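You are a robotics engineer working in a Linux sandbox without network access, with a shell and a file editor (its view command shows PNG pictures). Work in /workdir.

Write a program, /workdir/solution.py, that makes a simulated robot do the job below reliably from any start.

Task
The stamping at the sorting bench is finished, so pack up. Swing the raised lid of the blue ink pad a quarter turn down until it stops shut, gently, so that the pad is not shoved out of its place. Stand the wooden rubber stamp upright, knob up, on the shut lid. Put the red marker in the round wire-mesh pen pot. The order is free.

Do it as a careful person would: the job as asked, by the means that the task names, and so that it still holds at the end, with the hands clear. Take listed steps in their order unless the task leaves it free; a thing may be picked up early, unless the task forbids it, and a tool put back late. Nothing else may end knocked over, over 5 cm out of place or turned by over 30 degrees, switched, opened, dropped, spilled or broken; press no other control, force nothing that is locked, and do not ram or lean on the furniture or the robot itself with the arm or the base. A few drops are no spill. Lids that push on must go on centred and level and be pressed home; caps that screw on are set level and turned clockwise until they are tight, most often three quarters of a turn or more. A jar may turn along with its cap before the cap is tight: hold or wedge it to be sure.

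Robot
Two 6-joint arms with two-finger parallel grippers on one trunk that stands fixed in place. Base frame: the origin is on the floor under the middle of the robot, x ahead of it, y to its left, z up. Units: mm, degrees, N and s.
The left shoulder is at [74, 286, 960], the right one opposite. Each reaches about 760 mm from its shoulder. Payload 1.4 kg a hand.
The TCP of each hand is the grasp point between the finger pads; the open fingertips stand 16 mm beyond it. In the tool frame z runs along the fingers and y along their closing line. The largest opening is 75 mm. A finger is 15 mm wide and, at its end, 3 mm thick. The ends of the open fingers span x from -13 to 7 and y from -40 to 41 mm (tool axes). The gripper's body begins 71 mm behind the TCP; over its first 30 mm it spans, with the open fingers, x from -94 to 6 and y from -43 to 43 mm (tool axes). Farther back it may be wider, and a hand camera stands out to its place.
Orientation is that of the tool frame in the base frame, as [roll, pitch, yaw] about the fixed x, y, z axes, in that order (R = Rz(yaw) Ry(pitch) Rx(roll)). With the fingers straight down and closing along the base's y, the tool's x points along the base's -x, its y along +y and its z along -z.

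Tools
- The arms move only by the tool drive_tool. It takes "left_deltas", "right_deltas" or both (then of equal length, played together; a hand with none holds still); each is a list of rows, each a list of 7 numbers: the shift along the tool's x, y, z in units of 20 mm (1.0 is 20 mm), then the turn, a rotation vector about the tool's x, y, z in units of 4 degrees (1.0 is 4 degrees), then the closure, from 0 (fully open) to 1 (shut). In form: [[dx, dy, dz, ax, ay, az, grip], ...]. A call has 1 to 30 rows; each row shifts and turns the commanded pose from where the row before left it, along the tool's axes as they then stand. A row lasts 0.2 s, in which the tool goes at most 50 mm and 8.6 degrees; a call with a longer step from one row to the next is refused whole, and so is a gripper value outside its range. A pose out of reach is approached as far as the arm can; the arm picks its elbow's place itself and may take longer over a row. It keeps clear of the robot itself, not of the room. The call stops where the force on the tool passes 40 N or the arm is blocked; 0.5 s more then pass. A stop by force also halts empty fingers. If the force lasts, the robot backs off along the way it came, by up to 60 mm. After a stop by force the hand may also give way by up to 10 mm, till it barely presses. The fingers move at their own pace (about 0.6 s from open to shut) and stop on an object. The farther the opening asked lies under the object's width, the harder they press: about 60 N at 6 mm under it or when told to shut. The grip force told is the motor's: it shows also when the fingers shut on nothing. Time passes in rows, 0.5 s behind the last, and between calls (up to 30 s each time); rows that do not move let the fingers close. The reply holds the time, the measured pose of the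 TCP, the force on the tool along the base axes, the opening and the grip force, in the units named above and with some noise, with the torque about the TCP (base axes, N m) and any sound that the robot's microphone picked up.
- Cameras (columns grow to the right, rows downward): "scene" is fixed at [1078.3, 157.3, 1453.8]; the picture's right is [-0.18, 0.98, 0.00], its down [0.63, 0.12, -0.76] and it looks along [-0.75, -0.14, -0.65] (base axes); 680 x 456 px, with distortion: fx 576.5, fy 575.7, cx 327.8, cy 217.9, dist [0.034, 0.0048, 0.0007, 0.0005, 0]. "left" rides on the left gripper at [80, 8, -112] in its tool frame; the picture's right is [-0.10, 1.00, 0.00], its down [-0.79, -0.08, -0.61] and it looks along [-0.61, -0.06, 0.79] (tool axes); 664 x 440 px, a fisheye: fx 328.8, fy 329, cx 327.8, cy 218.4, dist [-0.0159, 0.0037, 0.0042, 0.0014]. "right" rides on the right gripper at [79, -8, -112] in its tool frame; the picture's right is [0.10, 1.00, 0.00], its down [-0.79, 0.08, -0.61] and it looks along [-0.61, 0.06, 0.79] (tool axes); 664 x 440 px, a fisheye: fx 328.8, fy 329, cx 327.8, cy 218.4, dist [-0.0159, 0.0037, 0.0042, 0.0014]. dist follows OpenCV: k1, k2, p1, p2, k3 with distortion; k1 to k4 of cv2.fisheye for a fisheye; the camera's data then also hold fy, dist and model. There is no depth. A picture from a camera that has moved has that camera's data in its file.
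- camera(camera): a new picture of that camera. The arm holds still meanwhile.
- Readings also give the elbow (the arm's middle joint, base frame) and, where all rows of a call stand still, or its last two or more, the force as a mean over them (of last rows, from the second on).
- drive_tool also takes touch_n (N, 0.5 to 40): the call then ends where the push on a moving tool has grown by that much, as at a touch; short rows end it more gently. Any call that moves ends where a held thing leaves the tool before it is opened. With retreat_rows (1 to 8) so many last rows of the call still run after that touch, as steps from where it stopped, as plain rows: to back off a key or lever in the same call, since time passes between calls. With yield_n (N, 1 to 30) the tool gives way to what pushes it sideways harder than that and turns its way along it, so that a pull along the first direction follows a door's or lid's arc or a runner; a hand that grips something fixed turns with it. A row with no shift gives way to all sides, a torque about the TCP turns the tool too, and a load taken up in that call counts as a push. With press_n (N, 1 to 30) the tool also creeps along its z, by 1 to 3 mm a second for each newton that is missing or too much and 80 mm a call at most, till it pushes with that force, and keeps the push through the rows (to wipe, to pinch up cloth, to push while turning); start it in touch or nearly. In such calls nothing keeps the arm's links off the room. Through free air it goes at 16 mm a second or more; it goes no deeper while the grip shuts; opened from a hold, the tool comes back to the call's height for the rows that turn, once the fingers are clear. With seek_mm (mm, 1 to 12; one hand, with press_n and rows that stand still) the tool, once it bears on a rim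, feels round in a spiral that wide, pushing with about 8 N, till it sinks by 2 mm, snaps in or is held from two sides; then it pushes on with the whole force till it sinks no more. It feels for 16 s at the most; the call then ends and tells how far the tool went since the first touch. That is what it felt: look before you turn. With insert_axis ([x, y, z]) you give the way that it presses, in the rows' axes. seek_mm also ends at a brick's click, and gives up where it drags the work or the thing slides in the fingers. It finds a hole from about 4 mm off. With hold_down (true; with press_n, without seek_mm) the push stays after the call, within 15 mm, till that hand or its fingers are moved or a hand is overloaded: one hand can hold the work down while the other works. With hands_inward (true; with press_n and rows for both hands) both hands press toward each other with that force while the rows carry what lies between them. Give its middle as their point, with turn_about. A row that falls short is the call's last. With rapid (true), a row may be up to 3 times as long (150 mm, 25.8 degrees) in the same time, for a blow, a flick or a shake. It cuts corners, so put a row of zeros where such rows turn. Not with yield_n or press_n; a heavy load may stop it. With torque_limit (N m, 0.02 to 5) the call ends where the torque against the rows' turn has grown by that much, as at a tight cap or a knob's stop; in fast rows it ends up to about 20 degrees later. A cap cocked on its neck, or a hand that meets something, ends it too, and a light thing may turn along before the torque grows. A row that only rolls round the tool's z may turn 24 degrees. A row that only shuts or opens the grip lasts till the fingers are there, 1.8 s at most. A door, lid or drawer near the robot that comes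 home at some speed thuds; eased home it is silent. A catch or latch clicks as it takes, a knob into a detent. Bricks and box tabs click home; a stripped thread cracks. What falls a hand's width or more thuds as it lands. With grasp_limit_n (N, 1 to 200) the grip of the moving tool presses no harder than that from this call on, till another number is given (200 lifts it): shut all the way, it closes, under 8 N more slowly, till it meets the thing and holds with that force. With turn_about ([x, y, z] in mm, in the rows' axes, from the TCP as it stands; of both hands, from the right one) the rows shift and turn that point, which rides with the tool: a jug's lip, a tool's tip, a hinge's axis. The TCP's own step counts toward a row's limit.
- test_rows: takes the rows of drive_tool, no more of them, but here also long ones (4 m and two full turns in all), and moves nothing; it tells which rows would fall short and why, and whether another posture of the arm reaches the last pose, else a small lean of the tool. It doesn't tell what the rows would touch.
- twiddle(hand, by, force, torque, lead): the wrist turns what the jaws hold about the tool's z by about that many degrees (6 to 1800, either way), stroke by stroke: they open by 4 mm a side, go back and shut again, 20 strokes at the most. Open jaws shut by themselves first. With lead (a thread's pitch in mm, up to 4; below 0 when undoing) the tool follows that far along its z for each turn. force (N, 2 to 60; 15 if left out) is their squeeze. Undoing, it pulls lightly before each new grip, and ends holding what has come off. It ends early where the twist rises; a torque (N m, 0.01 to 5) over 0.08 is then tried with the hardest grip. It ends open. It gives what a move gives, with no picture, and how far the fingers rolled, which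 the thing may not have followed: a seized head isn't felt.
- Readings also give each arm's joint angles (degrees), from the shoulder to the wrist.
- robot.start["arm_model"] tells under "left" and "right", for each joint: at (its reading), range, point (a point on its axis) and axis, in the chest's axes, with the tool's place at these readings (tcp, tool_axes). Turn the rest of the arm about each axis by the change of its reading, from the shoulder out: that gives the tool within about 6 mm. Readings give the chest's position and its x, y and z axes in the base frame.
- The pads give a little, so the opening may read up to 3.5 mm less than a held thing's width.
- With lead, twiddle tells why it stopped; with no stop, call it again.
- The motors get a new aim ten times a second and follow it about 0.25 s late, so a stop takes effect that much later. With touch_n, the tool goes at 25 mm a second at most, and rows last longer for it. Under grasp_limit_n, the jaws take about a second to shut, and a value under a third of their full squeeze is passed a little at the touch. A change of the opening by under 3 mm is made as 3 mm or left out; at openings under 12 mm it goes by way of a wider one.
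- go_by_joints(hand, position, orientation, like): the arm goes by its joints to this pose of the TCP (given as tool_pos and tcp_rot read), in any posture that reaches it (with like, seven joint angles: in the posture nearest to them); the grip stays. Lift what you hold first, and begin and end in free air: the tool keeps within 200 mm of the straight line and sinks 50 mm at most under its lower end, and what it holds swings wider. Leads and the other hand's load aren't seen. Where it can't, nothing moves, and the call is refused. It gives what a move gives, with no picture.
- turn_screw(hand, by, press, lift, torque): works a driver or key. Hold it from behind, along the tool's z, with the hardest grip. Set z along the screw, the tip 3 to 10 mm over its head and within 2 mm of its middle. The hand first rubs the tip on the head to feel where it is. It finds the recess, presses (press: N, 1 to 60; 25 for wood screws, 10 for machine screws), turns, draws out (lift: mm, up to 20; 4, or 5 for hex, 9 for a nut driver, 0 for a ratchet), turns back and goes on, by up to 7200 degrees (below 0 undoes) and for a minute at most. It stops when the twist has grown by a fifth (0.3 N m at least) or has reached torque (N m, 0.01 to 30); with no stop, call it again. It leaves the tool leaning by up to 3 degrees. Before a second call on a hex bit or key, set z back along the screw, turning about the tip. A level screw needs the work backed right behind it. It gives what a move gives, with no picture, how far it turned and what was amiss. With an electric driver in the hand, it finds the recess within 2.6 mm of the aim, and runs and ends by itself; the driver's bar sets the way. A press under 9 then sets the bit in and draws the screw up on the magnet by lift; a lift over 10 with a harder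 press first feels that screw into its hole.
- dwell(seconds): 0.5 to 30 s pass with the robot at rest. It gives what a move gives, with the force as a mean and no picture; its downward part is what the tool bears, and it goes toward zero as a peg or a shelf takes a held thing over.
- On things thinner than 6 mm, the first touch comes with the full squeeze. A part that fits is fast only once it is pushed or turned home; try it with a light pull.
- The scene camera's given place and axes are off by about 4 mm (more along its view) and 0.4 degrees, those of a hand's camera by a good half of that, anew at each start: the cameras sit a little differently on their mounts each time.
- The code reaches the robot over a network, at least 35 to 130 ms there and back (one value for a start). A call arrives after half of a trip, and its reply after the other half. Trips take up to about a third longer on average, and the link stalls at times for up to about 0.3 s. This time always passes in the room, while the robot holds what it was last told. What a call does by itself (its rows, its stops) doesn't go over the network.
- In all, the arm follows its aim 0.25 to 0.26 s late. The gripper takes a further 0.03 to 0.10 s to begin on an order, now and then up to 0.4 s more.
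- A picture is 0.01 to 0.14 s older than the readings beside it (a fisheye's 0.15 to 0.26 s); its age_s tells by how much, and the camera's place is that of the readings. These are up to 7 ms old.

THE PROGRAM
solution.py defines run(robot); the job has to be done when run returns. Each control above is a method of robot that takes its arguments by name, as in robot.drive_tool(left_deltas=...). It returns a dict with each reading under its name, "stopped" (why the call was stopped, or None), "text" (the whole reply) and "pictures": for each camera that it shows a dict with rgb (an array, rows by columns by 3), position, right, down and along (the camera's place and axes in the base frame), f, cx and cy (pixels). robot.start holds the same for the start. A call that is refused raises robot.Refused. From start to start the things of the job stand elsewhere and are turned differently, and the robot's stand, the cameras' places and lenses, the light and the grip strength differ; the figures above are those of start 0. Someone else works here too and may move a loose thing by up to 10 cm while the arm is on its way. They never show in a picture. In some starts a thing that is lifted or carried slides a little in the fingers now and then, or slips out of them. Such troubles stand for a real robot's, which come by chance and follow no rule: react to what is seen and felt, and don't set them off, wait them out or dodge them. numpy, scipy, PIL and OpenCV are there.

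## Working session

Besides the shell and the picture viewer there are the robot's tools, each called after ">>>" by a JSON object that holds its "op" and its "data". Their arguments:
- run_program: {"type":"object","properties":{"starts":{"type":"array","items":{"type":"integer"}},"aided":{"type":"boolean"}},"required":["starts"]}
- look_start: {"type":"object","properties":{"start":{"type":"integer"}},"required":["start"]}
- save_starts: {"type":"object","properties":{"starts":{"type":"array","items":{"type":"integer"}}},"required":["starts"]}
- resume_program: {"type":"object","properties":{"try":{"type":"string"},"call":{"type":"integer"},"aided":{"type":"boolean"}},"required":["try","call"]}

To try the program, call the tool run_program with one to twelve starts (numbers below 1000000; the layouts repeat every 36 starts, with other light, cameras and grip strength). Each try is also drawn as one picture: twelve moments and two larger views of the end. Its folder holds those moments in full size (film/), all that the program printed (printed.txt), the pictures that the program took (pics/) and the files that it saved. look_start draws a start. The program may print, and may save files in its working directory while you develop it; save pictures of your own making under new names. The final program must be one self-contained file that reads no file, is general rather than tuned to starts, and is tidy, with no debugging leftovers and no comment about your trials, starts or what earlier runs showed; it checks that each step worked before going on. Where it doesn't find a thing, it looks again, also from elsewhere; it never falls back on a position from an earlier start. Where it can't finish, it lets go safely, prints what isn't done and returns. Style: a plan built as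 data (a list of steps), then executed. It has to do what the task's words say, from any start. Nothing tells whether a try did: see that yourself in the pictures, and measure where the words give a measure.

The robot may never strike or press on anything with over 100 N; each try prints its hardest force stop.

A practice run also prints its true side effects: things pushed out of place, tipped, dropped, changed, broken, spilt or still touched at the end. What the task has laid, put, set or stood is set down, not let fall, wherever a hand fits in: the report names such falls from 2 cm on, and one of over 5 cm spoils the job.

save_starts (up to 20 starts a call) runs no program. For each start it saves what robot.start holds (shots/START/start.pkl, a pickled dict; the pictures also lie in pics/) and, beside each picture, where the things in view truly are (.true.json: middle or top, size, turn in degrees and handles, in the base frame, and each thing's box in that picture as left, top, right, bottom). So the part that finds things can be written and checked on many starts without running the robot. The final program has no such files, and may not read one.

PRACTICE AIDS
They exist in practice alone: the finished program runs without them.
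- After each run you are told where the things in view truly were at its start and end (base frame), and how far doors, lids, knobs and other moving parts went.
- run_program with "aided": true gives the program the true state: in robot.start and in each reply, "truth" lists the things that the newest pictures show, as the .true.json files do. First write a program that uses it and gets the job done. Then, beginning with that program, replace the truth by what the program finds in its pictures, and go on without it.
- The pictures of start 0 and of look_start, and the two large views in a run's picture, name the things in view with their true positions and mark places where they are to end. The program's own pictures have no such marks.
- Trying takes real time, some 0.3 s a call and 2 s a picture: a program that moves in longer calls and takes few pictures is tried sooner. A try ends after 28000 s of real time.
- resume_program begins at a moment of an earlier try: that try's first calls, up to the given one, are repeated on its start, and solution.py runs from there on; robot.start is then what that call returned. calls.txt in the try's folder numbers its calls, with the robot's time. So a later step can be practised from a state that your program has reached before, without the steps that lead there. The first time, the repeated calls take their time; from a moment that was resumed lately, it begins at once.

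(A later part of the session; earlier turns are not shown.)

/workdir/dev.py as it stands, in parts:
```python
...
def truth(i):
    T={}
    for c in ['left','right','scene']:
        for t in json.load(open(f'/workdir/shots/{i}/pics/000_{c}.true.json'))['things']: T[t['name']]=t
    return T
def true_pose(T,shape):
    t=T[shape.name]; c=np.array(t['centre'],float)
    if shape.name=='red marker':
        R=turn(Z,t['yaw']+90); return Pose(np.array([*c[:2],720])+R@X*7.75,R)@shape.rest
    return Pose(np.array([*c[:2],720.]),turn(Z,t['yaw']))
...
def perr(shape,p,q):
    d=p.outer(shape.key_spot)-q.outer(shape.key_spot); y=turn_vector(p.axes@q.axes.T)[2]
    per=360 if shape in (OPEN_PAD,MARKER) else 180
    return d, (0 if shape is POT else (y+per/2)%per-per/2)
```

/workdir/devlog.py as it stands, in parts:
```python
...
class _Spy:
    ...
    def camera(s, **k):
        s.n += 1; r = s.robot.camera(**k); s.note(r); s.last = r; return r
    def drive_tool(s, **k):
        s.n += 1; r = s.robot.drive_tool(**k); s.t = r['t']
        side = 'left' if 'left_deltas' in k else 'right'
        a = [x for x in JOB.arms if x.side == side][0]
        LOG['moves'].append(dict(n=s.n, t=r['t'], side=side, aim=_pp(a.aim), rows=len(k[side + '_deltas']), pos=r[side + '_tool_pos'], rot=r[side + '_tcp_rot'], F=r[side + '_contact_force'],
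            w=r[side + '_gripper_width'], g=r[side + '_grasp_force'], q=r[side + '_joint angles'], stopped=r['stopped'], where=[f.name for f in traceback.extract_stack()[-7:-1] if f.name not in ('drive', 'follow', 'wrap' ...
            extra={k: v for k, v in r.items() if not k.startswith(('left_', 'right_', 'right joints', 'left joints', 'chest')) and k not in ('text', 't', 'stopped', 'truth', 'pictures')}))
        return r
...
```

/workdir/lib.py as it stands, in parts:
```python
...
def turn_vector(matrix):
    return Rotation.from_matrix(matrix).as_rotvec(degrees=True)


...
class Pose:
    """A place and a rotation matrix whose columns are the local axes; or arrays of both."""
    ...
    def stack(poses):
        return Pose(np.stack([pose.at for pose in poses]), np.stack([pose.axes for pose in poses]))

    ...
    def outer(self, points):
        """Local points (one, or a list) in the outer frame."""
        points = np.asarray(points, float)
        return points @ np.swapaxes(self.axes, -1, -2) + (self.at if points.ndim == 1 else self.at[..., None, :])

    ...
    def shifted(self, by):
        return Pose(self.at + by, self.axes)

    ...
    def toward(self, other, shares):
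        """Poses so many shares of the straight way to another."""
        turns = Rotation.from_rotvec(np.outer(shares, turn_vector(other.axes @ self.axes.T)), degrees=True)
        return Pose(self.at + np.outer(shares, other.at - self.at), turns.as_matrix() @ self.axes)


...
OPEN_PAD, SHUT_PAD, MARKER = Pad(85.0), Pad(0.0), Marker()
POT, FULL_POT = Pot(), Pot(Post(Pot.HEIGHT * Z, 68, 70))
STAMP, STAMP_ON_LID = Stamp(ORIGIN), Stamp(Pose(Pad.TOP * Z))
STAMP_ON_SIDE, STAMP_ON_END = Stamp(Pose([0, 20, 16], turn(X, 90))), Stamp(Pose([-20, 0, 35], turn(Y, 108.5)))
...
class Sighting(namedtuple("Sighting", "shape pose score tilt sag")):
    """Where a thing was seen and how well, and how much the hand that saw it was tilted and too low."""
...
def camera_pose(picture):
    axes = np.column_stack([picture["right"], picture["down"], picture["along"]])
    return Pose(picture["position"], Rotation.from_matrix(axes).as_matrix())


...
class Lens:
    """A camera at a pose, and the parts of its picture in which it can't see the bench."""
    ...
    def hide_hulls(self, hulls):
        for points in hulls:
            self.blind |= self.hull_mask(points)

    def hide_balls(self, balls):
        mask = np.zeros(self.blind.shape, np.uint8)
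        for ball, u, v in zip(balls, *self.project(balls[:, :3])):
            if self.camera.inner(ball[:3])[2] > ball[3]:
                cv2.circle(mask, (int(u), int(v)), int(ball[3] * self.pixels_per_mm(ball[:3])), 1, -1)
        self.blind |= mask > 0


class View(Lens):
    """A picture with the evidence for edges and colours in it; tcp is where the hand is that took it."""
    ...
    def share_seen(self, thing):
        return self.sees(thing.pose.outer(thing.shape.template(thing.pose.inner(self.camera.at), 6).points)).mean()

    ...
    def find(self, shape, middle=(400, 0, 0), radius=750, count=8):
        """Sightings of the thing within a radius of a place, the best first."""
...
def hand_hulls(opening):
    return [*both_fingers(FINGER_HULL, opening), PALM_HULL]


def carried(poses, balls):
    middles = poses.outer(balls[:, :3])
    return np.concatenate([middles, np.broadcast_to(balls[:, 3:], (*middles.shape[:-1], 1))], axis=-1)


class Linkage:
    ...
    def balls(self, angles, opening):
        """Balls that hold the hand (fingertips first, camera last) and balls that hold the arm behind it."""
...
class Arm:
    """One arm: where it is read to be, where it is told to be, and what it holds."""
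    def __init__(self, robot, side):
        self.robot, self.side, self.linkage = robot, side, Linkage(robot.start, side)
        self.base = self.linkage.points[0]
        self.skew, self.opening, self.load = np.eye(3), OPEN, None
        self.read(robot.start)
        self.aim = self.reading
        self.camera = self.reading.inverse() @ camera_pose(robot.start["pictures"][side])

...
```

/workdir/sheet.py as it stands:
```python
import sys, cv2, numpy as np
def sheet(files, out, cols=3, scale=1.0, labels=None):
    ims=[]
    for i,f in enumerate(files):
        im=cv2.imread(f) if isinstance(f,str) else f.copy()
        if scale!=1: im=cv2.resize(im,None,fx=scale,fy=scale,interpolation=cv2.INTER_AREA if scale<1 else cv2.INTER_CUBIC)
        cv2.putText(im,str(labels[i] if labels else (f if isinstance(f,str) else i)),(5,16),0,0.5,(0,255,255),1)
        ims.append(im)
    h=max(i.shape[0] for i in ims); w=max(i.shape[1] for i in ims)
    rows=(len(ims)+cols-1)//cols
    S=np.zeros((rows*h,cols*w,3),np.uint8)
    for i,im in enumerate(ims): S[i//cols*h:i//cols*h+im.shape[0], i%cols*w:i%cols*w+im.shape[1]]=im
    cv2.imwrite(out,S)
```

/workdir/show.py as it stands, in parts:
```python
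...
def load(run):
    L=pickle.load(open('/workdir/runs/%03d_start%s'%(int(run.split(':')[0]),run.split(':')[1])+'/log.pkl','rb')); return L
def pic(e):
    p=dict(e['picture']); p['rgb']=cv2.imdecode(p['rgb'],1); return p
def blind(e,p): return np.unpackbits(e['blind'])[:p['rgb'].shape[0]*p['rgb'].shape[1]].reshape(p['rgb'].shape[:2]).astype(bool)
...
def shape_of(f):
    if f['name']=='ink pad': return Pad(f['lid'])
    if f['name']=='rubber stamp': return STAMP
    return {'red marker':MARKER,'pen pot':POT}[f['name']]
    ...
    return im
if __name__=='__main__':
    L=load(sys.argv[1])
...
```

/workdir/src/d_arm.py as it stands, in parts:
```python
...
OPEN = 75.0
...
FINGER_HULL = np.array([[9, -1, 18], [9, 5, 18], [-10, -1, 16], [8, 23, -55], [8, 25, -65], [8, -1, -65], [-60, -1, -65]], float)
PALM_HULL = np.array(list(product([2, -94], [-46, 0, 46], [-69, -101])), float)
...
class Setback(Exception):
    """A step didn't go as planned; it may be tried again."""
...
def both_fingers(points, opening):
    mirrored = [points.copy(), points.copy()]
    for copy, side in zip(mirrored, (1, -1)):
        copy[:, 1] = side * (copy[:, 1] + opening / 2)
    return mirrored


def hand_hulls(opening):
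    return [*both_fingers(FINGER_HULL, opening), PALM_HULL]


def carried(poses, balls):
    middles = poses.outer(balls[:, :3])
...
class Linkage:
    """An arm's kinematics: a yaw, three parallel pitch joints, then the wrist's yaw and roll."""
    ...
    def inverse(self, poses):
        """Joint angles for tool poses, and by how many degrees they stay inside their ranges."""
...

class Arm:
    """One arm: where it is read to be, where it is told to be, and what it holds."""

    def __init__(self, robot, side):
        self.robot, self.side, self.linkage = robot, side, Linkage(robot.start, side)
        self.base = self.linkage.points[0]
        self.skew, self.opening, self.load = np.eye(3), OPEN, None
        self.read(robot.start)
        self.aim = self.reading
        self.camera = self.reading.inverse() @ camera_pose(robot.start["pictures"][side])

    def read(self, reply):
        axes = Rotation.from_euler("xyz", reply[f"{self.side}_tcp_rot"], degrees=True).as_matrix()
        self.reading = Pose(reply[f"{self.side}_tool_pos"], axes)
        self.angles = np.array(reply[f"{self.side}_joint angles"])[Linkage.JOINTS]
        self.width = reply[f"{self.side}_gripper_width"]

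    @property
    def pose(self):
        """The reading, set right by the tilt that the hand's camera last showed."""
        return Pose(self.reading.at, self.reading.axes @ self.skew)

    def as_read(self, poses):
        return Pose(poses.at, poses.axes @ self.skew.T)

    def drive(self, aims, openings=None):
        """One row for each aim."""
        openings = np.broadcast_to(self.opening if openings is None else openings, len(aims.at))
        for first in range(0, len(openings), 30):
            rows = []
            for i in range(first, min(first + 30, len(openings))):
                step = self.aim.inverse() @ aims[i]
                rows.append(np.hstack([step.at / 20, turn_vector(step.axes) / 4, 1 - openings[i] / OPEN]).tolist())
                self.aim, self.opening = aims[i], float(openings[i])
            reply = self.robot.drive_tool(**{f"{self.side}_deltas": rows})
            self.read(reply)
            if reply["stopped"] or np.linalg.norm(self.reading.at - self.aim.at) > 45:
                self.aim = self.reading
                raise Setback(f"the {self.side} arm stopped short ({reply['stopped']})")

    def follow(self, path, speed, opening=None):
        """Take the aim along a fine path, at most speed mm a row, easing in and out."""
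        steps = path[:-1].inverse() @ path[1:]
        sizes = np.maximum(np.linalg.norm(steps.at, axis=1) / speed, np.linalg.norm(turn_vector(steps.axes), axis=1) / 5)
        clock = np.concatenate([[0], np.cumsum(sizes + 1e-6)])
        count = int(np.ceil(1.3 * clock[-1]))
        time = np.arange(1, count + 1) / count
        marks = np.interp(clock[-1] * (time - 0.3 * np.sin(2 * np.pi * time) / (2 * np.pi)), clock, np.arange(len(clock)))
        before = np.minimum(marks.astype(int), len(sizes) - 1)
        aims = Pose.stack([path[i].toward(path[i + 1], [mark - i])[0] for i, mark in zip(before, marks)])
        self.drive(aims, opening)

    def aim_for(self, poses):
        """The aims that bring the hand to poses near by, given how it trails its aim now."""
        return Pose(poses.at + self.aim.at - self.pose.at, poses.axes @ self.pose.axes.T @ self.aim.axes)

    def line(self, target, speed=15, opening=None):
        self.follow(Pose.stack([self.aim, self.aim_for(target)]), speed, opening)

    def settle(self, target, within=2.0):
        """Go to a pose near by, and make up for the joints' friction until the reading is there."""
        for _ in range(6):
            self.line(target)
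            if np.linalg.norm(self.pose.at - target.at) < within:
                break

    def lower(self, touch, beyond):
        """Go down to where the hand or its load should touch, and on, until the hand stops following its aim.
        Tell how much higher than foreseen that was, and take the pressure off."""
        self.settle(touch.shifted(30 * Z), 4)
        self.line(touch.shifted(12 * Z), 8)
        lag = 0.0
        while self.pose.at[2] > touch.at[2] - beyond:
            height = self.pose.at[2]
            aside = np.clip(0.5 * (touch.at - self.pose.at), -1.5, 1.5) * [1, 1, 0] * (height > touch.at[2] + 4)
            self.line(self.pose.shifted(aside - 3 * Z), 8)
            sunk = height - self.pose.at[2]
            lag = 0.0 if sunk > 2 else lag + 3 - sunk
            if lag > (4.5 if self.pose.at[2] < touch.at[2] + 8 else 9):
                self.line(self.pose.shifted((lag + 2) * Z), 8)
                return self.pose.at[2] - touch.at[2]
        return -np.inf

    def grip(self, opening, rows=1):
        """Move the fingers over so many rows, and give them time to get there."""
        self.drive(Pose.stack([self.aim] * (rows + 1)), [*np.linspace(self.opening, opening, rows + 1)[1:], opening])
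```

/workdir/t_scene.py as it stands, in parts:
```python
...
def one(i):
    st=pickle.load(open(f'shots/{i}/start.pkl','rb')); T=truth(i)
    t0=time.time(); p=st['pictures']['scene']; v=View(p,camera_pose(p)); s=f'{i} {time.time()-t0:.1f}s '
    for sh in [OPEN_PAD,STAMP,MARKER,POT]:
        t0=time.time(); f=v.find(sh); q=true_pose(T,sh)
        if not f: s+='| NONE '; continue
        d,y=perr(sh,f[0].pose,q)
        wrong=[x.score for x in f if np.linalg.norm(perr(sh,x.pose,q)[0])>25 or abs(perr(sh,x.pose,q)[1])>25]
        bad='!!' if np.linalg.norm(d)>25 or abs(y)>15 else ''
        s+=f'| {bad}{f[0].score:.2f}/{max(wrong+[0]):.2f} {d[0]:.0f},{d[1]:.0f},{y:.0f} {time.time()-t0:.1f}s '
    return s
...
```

```bash
cd /workdir && export OMP_NUM_THREADS=1 OPENBLAS_NUM_THREADS=1 && cat > t_hand.py <<'E'
from dev import *
from show import load,pic
import multiprocessing as mp
cv2.setNumThreads(1)
def tp(e,shape):
    tr=e['truth']; tr=tr['things'] if isinstance(tr,dict) else tr
    T={t['name']:t for t in tr or []}
    if shape.name not in T: return None,T
    q=true_pose(T,shape)
    return q,T
def one(run):
    L=load(run); out=[]
    for e in L['views']:
        if e['cam']=='scene' or not e['finds']: continue
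        p=pic(e); a=e['arms'][e['cam']]; R=Pose(*a['reading'])
        v=View(p,camera_pose(p),R.at); v.hide_hulls(R.outer(h) for h in hand_hulls(a['width']))
        if a['load']:
            sh=MARKER if 'marker' in a['load'][0] else STAMP
            v.hide_balls(carried(R@Pose(*a['load'][1]),sh.balls+[0,0,0,3]))
        f=e['finds'][0]
        sh={'ink pad':OPEN_PAD if f['lid'] else SHUT_PAD,'rubber stamp':STAMP,'red marker':MARKER,'pen pot':POT}[f['name']]
        q,T=tp(e,sh)
        if q is None: continue
        t0=time.time(); F=v.find(sh,q.outer(sh.key_spot)+[12,-9,0],130,6)
        s=f"{run} #{e['n']} {e['cam'][0]} {sh.name[-6:]}{f['lid'] if f['lid'] is not None else ''} seen {v.share_seen(Sighting(sh,q,0,0,0)):.2f} d{np.linalg.norm(q.at-v.camera.at):.0f} "
        if F:
            d,y=perr(sh,F[0].pose,q); wrong=[x.score for x in F if np.linalg.norm(perr(sh,x.pose,q)[0])>35 or abs(perr(sh,x.pose,q)[1])>25]
            s+=f"{'!!' if np.linalg.norm(d)>35 or abs(y)>15 else ''}{F[0].score:.2f}/{max(wrong+[0]):.2f} err {d[0]:.0f},{d[1]:.0f},{y:.0f} tilt {turn_vector(F[0].tilt)[:2].round(1).tolist()} sag {F[0].sag:.1f}"
        out.append(s+f' {time.time()-t0:.1f}s')
    return '\n'.join(out)
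if __name__=='__main__':
    with mp.Pool(2) as p:
        for s in p.imap(one,sys.argv[1:]): print(s,flush=True)
E
time python t_hand.py 4:0 9:1 9:2 9:3 9:4 9:5 9:6 9:7 9:8
```

```text
4:0 #6 r nk pad85.0 seen 0.99 d312 0.78/0.42 err -1,-6,-3 tilt [-2.0, -1.0] sag -0.8 2.0s
4:0 #8 r nk pad85.0 seen 1.00 d273 0.68/0.24 err -2,-8,-3 tilt [-3.0, -0.9] sag -1.2 1.6s
4:0 #26 r nk pad0.0 seen 1.00 d240 0.75/0.30 err -1,-4,-3 tilt [-2.5, -1.5] sag -1.5 0.6s
4:0 #29 l marker seen 1.00 d213 0.69/0.54 err -1,5,-3 tilt [1.5, 0.4] sag 3.2 0.2s
4:0 #31 l marker seen 1.00 d158 0.74/0.41 err -4,7,-3 tilt [3.0, -0.4] sag 3.0 0.5s
4:0 #34 l marker seen 1.00 d137 0.63/0.37 err -6,3,-3 tilt [0.7, 0.4] sag 2.4 0.3s
4:0 #50 l en pot seen 0.94 d414 0.53/0.00 err -1,-22,0 tilt [-4.0, -1.0] sag 9.5 0.2s
4:0 #74 r  stamp seen 1.00 d287 0.70/0.35 err -0,1,-3 tilt [-0.6, -0.4] sag -2.6 0.2s
4:0 #76 r  stamp seen 1.00 d236 0.73/0.47 err 2,1,-3 tilt [-0.5, -0.9] sag -3.7 0.2s
4:0 #78 r  stamp seen 1.00 d206 0.69/0.43 err -0,-0,-3 tilt [0.2, -0.1] sag -1.9 0.2s
4:0 #91 r nk pad0.0 seen 1.00 d240 0.75/0.35 err 1,-1,-4 tilt [-2.1, -0.6] sag -0.6 0.6s
9:1 #5 r nk pad85.0 seen 0.98 d295 0.65/0.50 err 0,0,3 tilt [1.0, 3.9] sag 7.3 2.8s
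9:1 #7 r nk pad85.0 seen 0.96 d255 0.65/0.51 err 1,5,2 tilt [2.1, 4.0] sag 13.3 1.7s
9:1 #29 r nk pad0.0 seen 0.96 d225 0.65/0.00 err 0,8,1 tilt [2.5, 6.3] sag 9.4 0.6s
9:1 #32 l marker seen 1.00 d217 0.77/0.52 err -1,-20,3 tilt [0.1, 4.4] sag 9.3 0.3s
9:1 #34 l marker seen 1.00 d161 0.68/0.46 err -0,-19,3 tilt [1.1, 4.6] sag 8.0 0.3s
9:1 #38 l marker seen 0.96 d138 0.64/0.35 err 3,-13,4 tilt [2.1, 5.0] sag 8.5 0.4s
9:1 #58 l en pot seen 1.00 d410 0.59/0.00 err 2,9,0 tilt [0.7, -0.0] sag 1.5 0.2s
9:1 #87 r  stamp seen 1.00 d289 0.82/0.25 err 4,1,5 tilt [4.2, 3.0] sag 4.6 0.2s
9:1 #89 r  stamp seen 1.00 d242 0.79/0.32 err 2,3,3 tilt [4.2, 1.9] sag 5.3 0.2s
9:1 #92 r  stamp seen 1.00 d213 0.82/0.23 err 6,1,4 tilt [3.6, 3.5] sag 6.9 0.3s
9:1 #102 r nk pad0.0 seen 1.00 d257 0.74/0.00 err 4,14,3 tilt [2.1, 4.5] sag 5.1 0.5s
9:2 #5 r nk pad85.0 seen 1.00 d316 0.67/0.46 err 4,1,-2 tilt [-1.5, 0.2] sag 0.8 1.2s
9:2 #7 r nk pad85.0 seen 1.00 d290 0.69/0.54 err 9,-4,-2 tilt [-3.6, -1.2] sag -6.4 1.4s
9:2 #29 r nk pad0.0 seen 1.00 d248 0.75/0.63 err 4,2,-2 tilt [-2.4, -0.3] sag -11.9 0.5s
9:2 #32 l marker seen 1.00 d212 0.75/0.38 err -5,8,2 tilt [1.9, -1.6] sag -2.3 0.3s
9:2 #34 l marker seen 1.00 d158 0.74/0.35 err -5,4,2 tilt [-0.6, -2.3] sag -2.1 0.3s
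9:2 #36 l marker seen 1.00 d134 0.65/0.35 err -9,4,2 tilt [3.2, -2.5] sag -1.4 0.3s
9:2 #53 l en pot seen 0.65 d406 0.27/0.12 err -17,-4,0 tilt [-0.9, 1.3] sag -0.8 0.1s
9:3 #6 l nk pad85.0 seen 1.00 d302 0.75/0.40 err -2,1,-1 tilt [-1.8, -0.0] sag 1.5 1.4s
9:3 #8 l nk pad85.0 seen 1.00 d269 0.72/0.39 err -2,3,-1 tilt [-1.9, 0.1] sag 0.8 1.4s
9:3 #31 l nk pad0.0 seen 0.81 d253 0.69/0.46 err -1,1,-1 tilt [-1.5, -0.5] sag -1.5 0.5s
9:3 #33 l marker seen 1.00 d211 0.75/0.37 err -3,-0,-1 tilt [-0.1, -0.7] sag 1.4 0.3s
9:3 #35 l marker seen 1.00 d155 0.71/0.34 err -4,0,-1 tilt [0.8, -0.7] sag 0.5 0.2s
9:3 #38 l marker seen 1.00 d137 0.65/0.30 err -6,-2,-1 tilt [1.3, -0.5] sag 0.2 0.3s
9:3 #57 l en pot seen 0.83 d430 0.48/0.00 err -3,-5,0 tilt [-0.1, -0.8] sag -0.8 0.1s
9:3 #80 r  stamp seen 1.00 d293 0.81/0.27 err -3,8,-2 tilt [1.3, 0.8] sag -0.9 0.2s
9:3 #82 r  stamp seen 1.00 d228 0.87/0.00 err -4,6,-1 tilt [0.8, 0.6] sag 0.1 0.3s
9:3 #85 r  stamp seen 1.00 d208 0.83/0.00 err -2,3,-1 tilt [0.6, 0.4] sag -0.4 0.3s
9:3 #92 r nk pad0.0 seen 1.00 d246 0.73/0.49 err 1,-0,-1 tilt [-0.4, 0.5] sag -0.9 0.8s
9:4 #4 r nk pad85.0 seen 1.00 d309 0.69/0.42 err 2,2,1 tilt [-0.6, 2.6] sag -2.1 1.2s
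9:4 #6 r nk pad85.0 seen 1.00 d266 0.71/0.46 err 2,1,1 tilt [-0.8, 2.8] sag -2.5 1.6s
9:4 #25 r nk pad0.0 seen 1.00 d239 0.76/0.48 err 3,2,0 tilt [-0.3, 2.1] sag 0.4 0.6s
9:4 #28 l marker seen 1.00 d212 0.75/0.38 err -2,1,-1 tilt [1.3, -1.3] sag 1.1 0.5s
9:4 #30 l marker seen 1.00 d155 0.69/0.35 err 1,4,-1 tilt [2.5, -0.9] sag -3.5 0.3s
9:4 #33 l marker seen 1.00 d130 0.65/0.30 err 0,2,-1 tilt [0.7, -1.2] sag -3.2 0.3s
9:4 #52 l en pot seen 0.79 d425 0.48/0.00 err -2,0,0 tilt [1.7, 0.4] sag 1.0 0.3s
9:4 #76 r  stamp seen 1.00 d282 0.83/0.34 err 4,3,1 tilt [1.0, 2.1] sag -1.0 0.2s
9:4 #78 r  stamp seen 1.00 d229 0.82/0.50 err 0,6,2 tilt [0.2, 2.9] sag -0.2 0.3s
9:4 #80 r  stamp seen 1.00 d208 0.82/0.23 err -1,6,2 tilt [1.1, 3.0] sag -2.2 0.3s
9:4 #92 r nk pad0.0 seen 0.98 d251 0.78/0.00 err -1,11,1 tilt [-0.9, 2.4] sag -0.8 0.5s
9:5 #6 r nk pad85.0 seen 1.00 d322 0.66/0.33 err 0,-1,1 tilt [0.1, -1.9] sag -4.8 1.6s
9:5 #8 r nk pad85.0 seen 1.00 d278 0.66/0.32 err 0,-1,1 tilt [-0.2, -1.4] sag -4.3 1.7s
9:5 #31 r nk pad0.0 seen 1.00 d235 0.64/0.45 err 3,-3,1 tilt [-1.0, -1.8] sag -6.9 0.8s
9:5 #35 l marker seen 1.00 d212 0.74/0.40 err -2,-3,0 tilt [0.4, -0.2] sag 2.3 0.7s
9:5 #37 l marker seen 1.00 d162 0.69/0.24 err -3,-2,1 tilt [0.0, -0.3] sag 2.9 0.3s
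9:5 #42 l marker seen 1.00 d138 0.56/0.38 err -2,-2,1 tilt [2.5, 0.1] sag 1.5 0.4s
9:6 #5 r nk pad85.0 seen 0.99 d303 0.70/0.44 err 6,-4,0 tilt [-1.2, -2.4] sag -4.4 1.0s
9:6 #7 r nk pad85.0 seen 0.96 d262 0.70/0.45 err 7,-5,-0 tilt [-0.7, -2.4] sag -3.2 1.3s
9:6 #27 r nk pad0.0 seen 0.98 d226 0.79/0.40 err 3,-1,-0 tilt [0.1, -1.1] sag -4.6 0.5s
9:6 #30 l marker seen 1.00 d211 0.70/0.37 err -0,-10,-2 tilt [3.1, 2.8] sag 2.7 0.2s
9:6 #32 l marker seen 1.00 d147 0.57/0.33 err 2,-9,-2 tilt [3.4, 3.4] sag 4.1 0.4s
9:6 #34 l marker seen 1.00 d136 0.52/0.31 err -2,-10,-1 tilt [0.5, 4.3] sag 6.4 0.5s
9:6 #50 l en pot seen 0.79 d422 0.49/0.00 err -12,4,0 tilt [-0.2, 3.6] sag -1.8 0.2s
9:6 #75 r  stamp seen 1.00 d294 0.83/0.00 err 1,7,0 tilt [1.0, -0.7] sag -3.8 0.3s
9:6 #77 r  stamp seen 1.00 d228 0.82/0.30 err 1,5,0 tilt [0.5, -0.7] sag -4.3 0.2s
9:6 #79 r  stamp seen 1.00 d205 0.82/0.00 err 1,5,0 tilt [1.1, -0.8] sag -5.3 0.2s
9:6 #92 r nk pad0.0 seen 0.98 d257 0.63/0.34 err 3,4,-0 tilt [-0.9, -1.2] sag -7.3 0.5s
9:7 #5 r nk pad85.0 seen 1.00 d287 0.66/0.46 err 2,-4,2 tilt [2.8, -0.0] sag -2.3 1.3s
9:7 #7 r nk pad85.0 seen 0.96 d253 0.68/0.52 err 9,-3,2 tilt [2.7, -0.8] sag -2.0 1.8s
9:7 #26 r nk pad0.0 seen 1.00 d231 0.86/0.49 err 8,-3,2 tilt [3.8, -1.3] sag -3.0 0.6s
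9:7 #29 l marker seen 1.00 d216 0.64/0.37 err 0,17,0 tilt [1.4, -1.1] sag 0.1 0.3s
9:7 #31 l marker seen 1.00 d152 0.61/0.35 err -4,15,0 tilt [2.1, -0.1] sag -2.4 0.3s
9:7 #33 l marker seen 1.00 d137 0.42/0.23 err -3,9,-0 tilt [-1.4, -1.5] sag -2.8 0.3s
9:7 #49 l en pot seen 0.85 d415 0.46/0.12 err -11,5,0 tilt [0.3, -0.8] sag -5.9 0.2s
9:7 #77 r  stamp seen 1.00 d294 0.84/0.26 err 4,5,1 tilt [2.8, 1.2] sag 1.2 0.2s
9:7 #79 r  stamp seen 1.00 d232 0.71/0.41 err 8,2,0 tilt [2.9, 2.2] sag 1.2 0.2s
9:7 #82 r  stamp seen 1.00 d213 0.82/0.27 err 5,4,1 tilt [2.6, 1.0] sag 0.1 0.4s
9:7 #93 r nk pad0.0 seen 0.90 d253 0.62/0.41 err 10,3,2 tilt [2.1, 1.8] sag -1.7 0.5s
9:8 #5 r nk pad85.0 seen 0.98 d291 0.65/0.52 err 1,5,3 tilt [1.8, -1.8] sag -1.5 1.2s
9:8 #7 r nk pad85.0 seen 0.96 d252 0.63/0.46 err 1,0,2 tilt [1.0, -2.4] sag -1.4 1.7s
9:8 #31 r nk pad0.0 seen 0.93 d222 0.72/0.42 err 2,-1,2 tilt [0.4, -2.5] sag -2.7 0.7s
9:8 #34 l marker seen 1.00 d214 0.73/0.39 err -2,-1,-2 tilt [1.6, -1.6] sag 0.5 0.3s
9:8 #36 l marker seen 1.00 d156 0.70/0.40 err 0,-1,-2 tilt [1.6, -1.1] sag -0.9 0.4s
9:8 #41 l marker seen 1.00 d134 0.66/0.34 err -0,-2,-2 tilt [1.7, -1.1] sag -2.6 0.3s
9:8 #58 l en pot seen 1.00 d403 0.56/0.12 err 13,6,0 tilt [1.9, -0.9] sag 4.9 0.2s
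9:8 #83 r  stamp seen 1.00 d287 0.85/0.00 err 1,1,3 tilt [0.6, -3.5] sag -1.1 0.2s
9:8 #85 r  stamp seen 1.00 d233 0.63/0.36 err -1,1,2 tilt [-0.2, -1.1] sag -3.8 0.3s
9:8 #88 r  stamp seen 1.00 d207 0.75/0.00 err 1,1,3 tilt [0.6, -3.0] sag -2.6 0.3s
9:8 #97 r nk pad0.0 seen 1.00 d245 0.79/0.47 err 5,3,2 tilt [1.6, -2.2] sag -3.1 0.5s
real	0m57.613s
user	1m31.984s
sys	0m1.123s
```

```bash
cd /workdir && export OMP_NUM_THREADS=1 OPENBLAS_NUM_THREADS=1 && cat > t_low.py <<'E'
from show import *
for run in sys.argv[1:]:
    L=load(run); cur=[]
    for m in L['moves']+[dict(where=[],n=0)]:
        if 'lower' in m['where'] or 'descend' in m['where']: cur.append(m)
        elif cur:
            w=[x for x in cur[0]['where'] if x in('shut_lid','pick','carry','set_down','put_down')]
            print(run,cur[0]['n'],cur[0]['side'][0],w[-1:] ,' '.join(f"{c['pos'][2]:.0f}/{c['pos'][2]-c['aim'][0][2]:.1f}/{c['F'][2]:.0f}" for c in cur)); cur=[]
E
python t_low.py 4:0 9:1 9:3 9:4 9:6 9:7 9:8
```

```text
4:0 13 r ['shut_lid'] 762/-3.8/-2 768/-5.3/-2 768/2.2/1 768/5.7/1 765/5.7/1 762/6.0/2 760/6.7/0 757/6.8/1 752/5.1/2 751/7.1/3 751/9.6/4
4:0 35 l ['pick'] 755/5.9/2 758/6.0/-0 751/8.3/2 749/9.1/2 745/8.7/2 742/8.3/2 739/8.4/2 739/11.2/4 739/14.1/5
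4:0 55 l ['carry'] 889/2.6/2 883/2.1/2 874/1.5/0 872/2.3/3 871/5.1/3 871/7.6/4 870/10.2/5 870/13.0/4 870/15.6/6
4:0 99 r ['carry'] 815/-3.1/-1 815/1.5/-1 814/4.6/1 811/5.4/2 802/5.5/3 798/4.4/1 793/2.9/2 793/5.8/2 793/8.6/5
9:1 11 r ['shut_lid'] 787/-7.9/-3 794/-7.9/-2 791/7.5/3 787/6.4/2 783/5.6/1 783/7.8/3 778/6.0/1 775/6.3/2 773/7.1/2 770/6.9/2 766/6.0/2 765/8.2/2 762/8.0/2 762/10.7/4 761/13.1/6 762/6.8/2
9:1 39 l ['pick'] 772/-7.8/-2 777/-6.2/-2 775/11.0/2 771/10.1/0 765/7.0/2 763/7.6/1 762/10.0/2 759/9.7/3 756/9.5/1 752/9.2/1 750/9.9/3 750/12.8/2 749/15.2/6 750/8.3/4
9:1 63 l ['carry'] 895/1.5/2 888/0.5/0 874/2.7/1 870/2.4/1 868/2.9/2 865/3.5/2 862/2.7/2 859/3.5/2 856/3.3/3 853/3.3/2 851/4.1/1 850/6.3/3 850/8.8/4 851/3.1/1
9:1 108 r ['carry'] 844/5.5/-1 826/-0.1/0 825/-6.6/-1 830/-8.1/-1 813/-8.8/-1 812/-6.9/-1 813/-2.9/-1 812/-0.1/1 812/2.0/2 824/2.2/-2
9:3 13 l ['shut_lid'] 770/-7.6/-2 781/-9.4/-2 780/5.8/2 776/4.7/2 771/2.5/0 770/5.2/0 769/6.7/1 766/6.9/1 764/7.7/2 760/7.2/2 756/6.1/1 753/5.4/2 751/7.0/1 751/9.7/4 751/12.6/2 751/3.7/0
9:3 39 l ['pick'] 761/-1.5/-2 765/-3.9/-2 758/4.1/3 755/4.5/2 753/5.2/1 750/5.0/2 747/5.0/2 744/5.2/2 741/5.3/3 737/4.6/3 737/7.1/5 736/9.6/7 737/3.0/4
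9:3 62 l ['carry'] 893/4.6/2 889/5.6/0 869/4.6/2 866/4.4/2 863/4.2/3 862/6.3/2 862/9.1/3 862/2.6/0
9:3 97 r ['carry'] 822/-2.7/-1 827/-2.6/0 812/-0.2/1 810/1.6/1 808/1.9/1 806/3.1/0 799/-1.3/0 798/1.4/1 798/4.4/2 798/-3.1/-0
9:4 10 r ['shut_lid'] 768/-8.3/-3 781/-6.1/-2 773/5.3/2 771/6.7/2 766/4.9/0 764/5.9/2 762/6.5/2 759/6.2/1 755/6.0/2 754/7.8/3 754/10.4/4 753/12.9/6 754/4.9/3
9:4 34 l ['pick'] 759/-1.3/-1 761/-4.7/-2 756/5.2/0 753/5.5/2 750/5.1/2 747/5.4/2 744/5.6/2 741/5.5/4 738/4.8/2 736/6.6/3 736/9.2/6 736/11.9/8 736/3.4/2
9:4 57 l ['carry'] 894/3.4/1 890/4.0/2 872/4.0/2 870/4.6/2 865/3.0/2 862/3.2/2 860/4.4/2 860/7.2/3 860/9.9/3 860/1.7/0
9:4 97 r ['carry'] 821/-1.1/-1 812/5.5/1 808/4.6/2 806/4.9/1 802/4.6/1 798/3.5/1 795/3.6/2 795/6.4/3 795/9.1/5 795/2.2/1
9:6 12 r ['shut_lid'] 768/-6.8/-2 778/-7.3/-3 774/6.4/2 771/6.0/2 767/5.5/1 765/5.9/1 762/6.4/2 759/6.2/1 756/6.5/2 753/6.6/2 752/8.5/3 752/11.2/5 752/5.1/2
9:6 35 l ['pick'] 772/2.2/1 757/3.7/2 754/3.5/2 750/2.8/2 748/3.9/2 745/3.7/2 743/4.9/4 743/7.7/6 743/10.3/8 744/2.9/2
9:6 55 l ['carry'] 891/2.3/2 888/3.4/2 870/3.7/1 866/2.5/1 863/2.7/0 860/3.3/2 857/2.7/2 856/5.5/3 856/8.1/4 857/1.8/-1
9:6 97 r ['carry'] 815/-1.6/-2 808/5.2/-0 803/4.0/1 800/3.5/1 799/5.7/2 796/6.1/2 795/7.6/3 795/10.3/3 794/12.9/6 795/4.5/3
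9:7 12 r ['shut_lid'] 773/-5.9/-2 781/-4.4/-2 771/5.9/2 768/5.3/2 765/5.4/2 762/5.8/2 759/5.9/2 756/5.7/2 753/5.1/1 752/7.4/2 752/10.2/4 752/3.6/1
9:7 34 l ['pick'] 766/2.9/2 746/2.6/3 745/4.6/1 743/5.6/3 740/5.6/2 736/5.2/2 734/5.6/2 734/8.4/4 733/11.1/6 734/4.0/2
9:7 54 l ['carry'] 893/6.0/2 885/1.9/1 887/-0.5/0 875/3.7/2 873/4.4/1 869/3.8/2 866/3.9/2 863/3.6/2 860/3.5/1 858/4.8/2 858/7.6/3 858/10.2/4 858/1.9/0
9:7 98 r ['carry'] 820/-4.1/-2 822/-8.4/-3 828/-6.4/-2 821/6.3/2 818/6.8/2 815/6.8/2 811/5.3/1 808/5.6/2 805/5.3/2 802/5.5/2 800/6.1/1 798/8.0/3 798/10.9/5 799/4.5/-0
9:8 13 r ['shut_lid'] 770/-7.5/-2 780/-8.4/-3 777/5.9/2 773/4.8/2 770/5.3/2 768/5.3/2 765/5.9/0 762/5.5/0 759/5.4/1 757/7.2/2 754/7.2/2 752/7.6/1 750/9.0/3 750/11.8/4 750/14.5/4 750/6.0/3
9:8 42 l ['pick'] 766/-1.8/-2 751/3.1/2 750/4.3/1 748/6.1/2 746/7.0/2 742/6.2/3 739/5.6/3 736/6.1/4 736/9.2/4 736/12.0/5 737/4.4/2
9:8 63 l ['carry'] 901/2.6/2 893/1.8/1 876/1.8/2 872/1.8/1 870/1.9/0 867/2.7/1 864/2.5/1 862/3.1/3 862/5.8/4 861/8.5/4 862/1.9/-2
9:8 102 r ['carry'] 819/-1.1/-1 823/-1.9/-2 815/7.8/0 811/6.1/0 806/4.4/1 805/6.6/1 802/6.6/1 798/5.4/1 796/6.5/1 796/9.0/2 795/11.8/5 796/3.9/1
```

```bash
cd /workdir && export OMP_NUM_THREADS=1 OPENBLAS_NUM_THREADS=1 && cat > t_false.py <<'E'
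from dev import *
import multiprocessing as mp
cv2.setNumThreads(1)
def one(i):
    st=pickle.load(open(f'shots/{i}/start.pkl','rb')); T=truth(i); s=''
    class R: start=st
    arms=[Arm(R,h) for h in ('left','right')]
    for cam in (['scene','left'] if i%2 else ['scene','right']):
        p=st['pictures'][cam]; arm=[a for a in arms if a.side==cam]
        v=View(p,camera_pose(p),arm[0].reading.at if arm else None)
        for a in arms:
            if a in arm: v.hide_hulls(a.reading.outer(h) for h in hand_hulls(75))
            else: v.hide_balls(np.vstack(a.linkage.balls(a.angles,75)))
        b=v.blind.copy(); s+=f'{i} {cam[0]} '
        for true,shapes,r in [(OPEN_PAD,[OPEN_PAD,SHUT_PAD],85),(STAMP,[STAMP,STAMP_ON_SIDE,STAMP_ON_END],55),(MARKER,[MARKER],90),(POT,[POT],75)]:
            q=true_pose(T,true); c=q.at+35*Z if true is not MARKER else q.outer(true.key_spot)
            v.blind=b.copy(); seen=v.share_seen(Sighting(true,q,0,0,0))
            near=[max([0]+[f.score for f in v.find(sh,q.outer(true.key_spot),70,5)]) for sh in shapes]
            v.hide_balls(np.array([[*c,r]]))
            far=[max([0]+[f.score for f in v.find(sh)]) for sh in shapes]
            s+=f'| s{seen:.1f} '+' '.join(f'{x:.2f}' for x in near)+' / '+' '.join(f'{x:.2f}' for x in far)+' '
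        s+='\n'
    return s
if __name__=='__main__':
    with mp.Pool(2) as p:
        for s in p.imap(one,eval(sys.argv[1])): print(s,end='',flush=True)
E
time python t_false.py "range(36)" | sed 's/0\././g' | sort -k2,2 -s
```

```text
Still running in the background as job /tmp/bash_jobs.1000/640e2c7b0bd4 (pid 2817).
```

```bash
cd /workdir && python - <<'E'
s=open('src/d_arm.py').read()
i=s.index('class Arm:')
s=s[:i]+'''class Arm:
    """One arm: where it is read to be, where it is told to be, and what it holds."""

    def __init__(self, robot, side):
        self.robot, self.side, self.linkage = robot, side, Linkage(robot.start, side)
        self.base, self.picture = self.linkage.points[0], robot.start["pictures"][side]
        self.tilt, self.sag, self.opening, self.load = np.eye(3), 0.0, OPEN, None
        self.read(robot.start)
        self.aim = self.reading
        self.camera = self.reading.inverse() @ camera_pose(self.picture)

    def read(self, reply):
        axes = Rotation.from_euler("xyz", reply[f"{self.side}_tcp_rot"], degrees=True).as_matrix()
        self.reading = Pose(reply[f"{self.side}_tool_pos"], axes)
        self.angles = np.array(reply[f"{self.side}_joint angles"])[Linkage.JOINTS]
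        self.width = reply[f"{self.side}_gripper_width"]

    @property
    def pose(self):
        """The reading, set right by the tilt and sag that the hand's camera has shown."""
        return Pose(self.reading.at - self.sag * Z, self.tilt @ self.reading.axes)

    def as_read(self, poses):
        return Pose(poses.at + self.sag * Z, self.tilt.T @ poses.axes)

    def learn(self, sighting):
        self.tilt, self.sag = sighting.tilt @ self.tilt, self.sag + sighting.sag

    def forget(self, share):
        self.tilt = Rotation.from_rotvec((1 - share) * turn_vector(self.tilt), degrees=True).as_matrix()
        self.sag *= 1 - share

    def lens(self, opening):
        """The hand's camera in the tool frame, blind where the fingers and the load are in its way."""
        lens = Lens(self.picture, self.camera)
        lens.hide_hulls([*both_fingers(FINGER_HULL, opening), PALM_HULL])
        if self.load:
            lens.hide_balls(self.load.balls + [0, 0, 0, 3])
        return lens

    def drive(self, aims, openings=None):
        """One row for each aim."""
        openings = np.broadcast_to(self.opening if openings is None else openings, len(aims.at))
        for first in range(0, len(openings), 30):
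            batch = range(first, min(first + 30, len(openings)))
            steps = [(aims[i - 1] if i else self.aim).inverse() @ aims[i] for i in batch]
            rows = [[*step.at / 20, *turn_vector(step.axes) / 4, 1 - openings[i] / OPEN] for i, step in zip(batch, steps)]
            reply = self.robot.drive_tool(**{f"{self.side}_deltas": np.array(rows).tolist()})
            self.read(reply)
            self.aim, self.opening = aims[batch[-1]], float(openings[batch[-1]])
            if reply["stopped"] or np.linalg.norm(self.reading.at - self.aim.at) > 45:
                self.aim = self.reading
                raise Setback(f"the {self.side} arm stopped short: {reply['stopped'] or 'it lags far behind'}")
            if self.load and self.width < 5:
                raise Setback(f"the {self.load.shape.name} slipped out")

    def follow(self, path, speed, opening=None):
        """Take the aim along a fine path, at most speed mm a row, easing in and out."""
        steps = path[:-1].inverse() @ path[1:]
        sizes = np.maximum(np.linalg.norm(steps.at, axis=1) / speed, np.linalg.norm(turn_vector(steps.axes), axis=1) / 5)
        clock = np.concatenate([[0], np.cumsum(sizes + 1e-6)])
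        count = int(np.ceil(1.3 * clock[-1]))
        time = np.arange(1, count + 1) / count
        marks = np.interp(clock[-1] * (time - 0.3 * np.sin(2 * np.pi * time) / (2 * np.pi)), clock, np.arange(len(clock)))
        before = np.minimum(marks.astype(int), len(sizes) - 1)
        aims = Pose.stack([path[i].toward(path[i + 1], [mark - i])[0] for i, mark in zip(before, marks)])
        self.drive(aims, opening)

    def aim_for(self, poses):
        """The aims that bring the hand to poses near by, given how it trails its aim now."""
        return Pose(poses.at + self.aim.at - self.pose.at, poses.axes @ self.pose.axes.T @ self.aim.axes)

    def line(self, target, speed=15, opening=None):
        self.follow(Pose.stack([self.aim, self.aim_for(target)]), speed, opening)

    def settle(self, target, within):
        """Go to a pose near by, and make up for the joints' friction until the reading is there."""
        for _ in range(6):
            self.line(target)
            if np.linalg.norm(self.pose.at - target.at) < within:
                break

    def lower(self, touch, beyond):
        """Go down in short steps to where the hand or its load should touch, and at most so far beyond.
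        Where the hand stops following its aim, take the pressure off and tell how much higher than foreseen that is."""
        free = 0.0
        while (height := self.pose.at[2] - touch.at[2]) > -beyond:
            step = np.clip(height / 3, 3, 8)
            aside = np.clip(0.5 * (touch.at - self.pose.at), -step / 2, step / 2) * [1, 1, 0] * (height > 3)
            self.line(self.pose.shifted(aside - step * Z), 8)
            trail = self.reading.at[2] - self.aim.at[2]
            if height - (self.pose.at[2] - touch.at[2]) > 0.6 * step:
                free = trail
            elif trail > max(free + 6, 14):
                height = self.pose.at[2] - touch.at[2]
                self.line(self.pose.shifted((trail - 3) * Z), 8)
                return height
        return -np.inf

    def grip(self, opening, rows=1):
        """Move the fingers over so many rows, and give them time to get there."""
        self.drive(Pose.stack([self.aim] * (rows + 1)), [*np.linspace(self.opening, opening, rows + 1)[1:], opening])
'''
s=s.replace('''def hand_hulls(opening):
    return [*both_fingers(FINGER_HULL, opening), PALM_HULL]


''','')
open('src/d_arm.py','w').write(s)
E
```

```text
(no output)
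```

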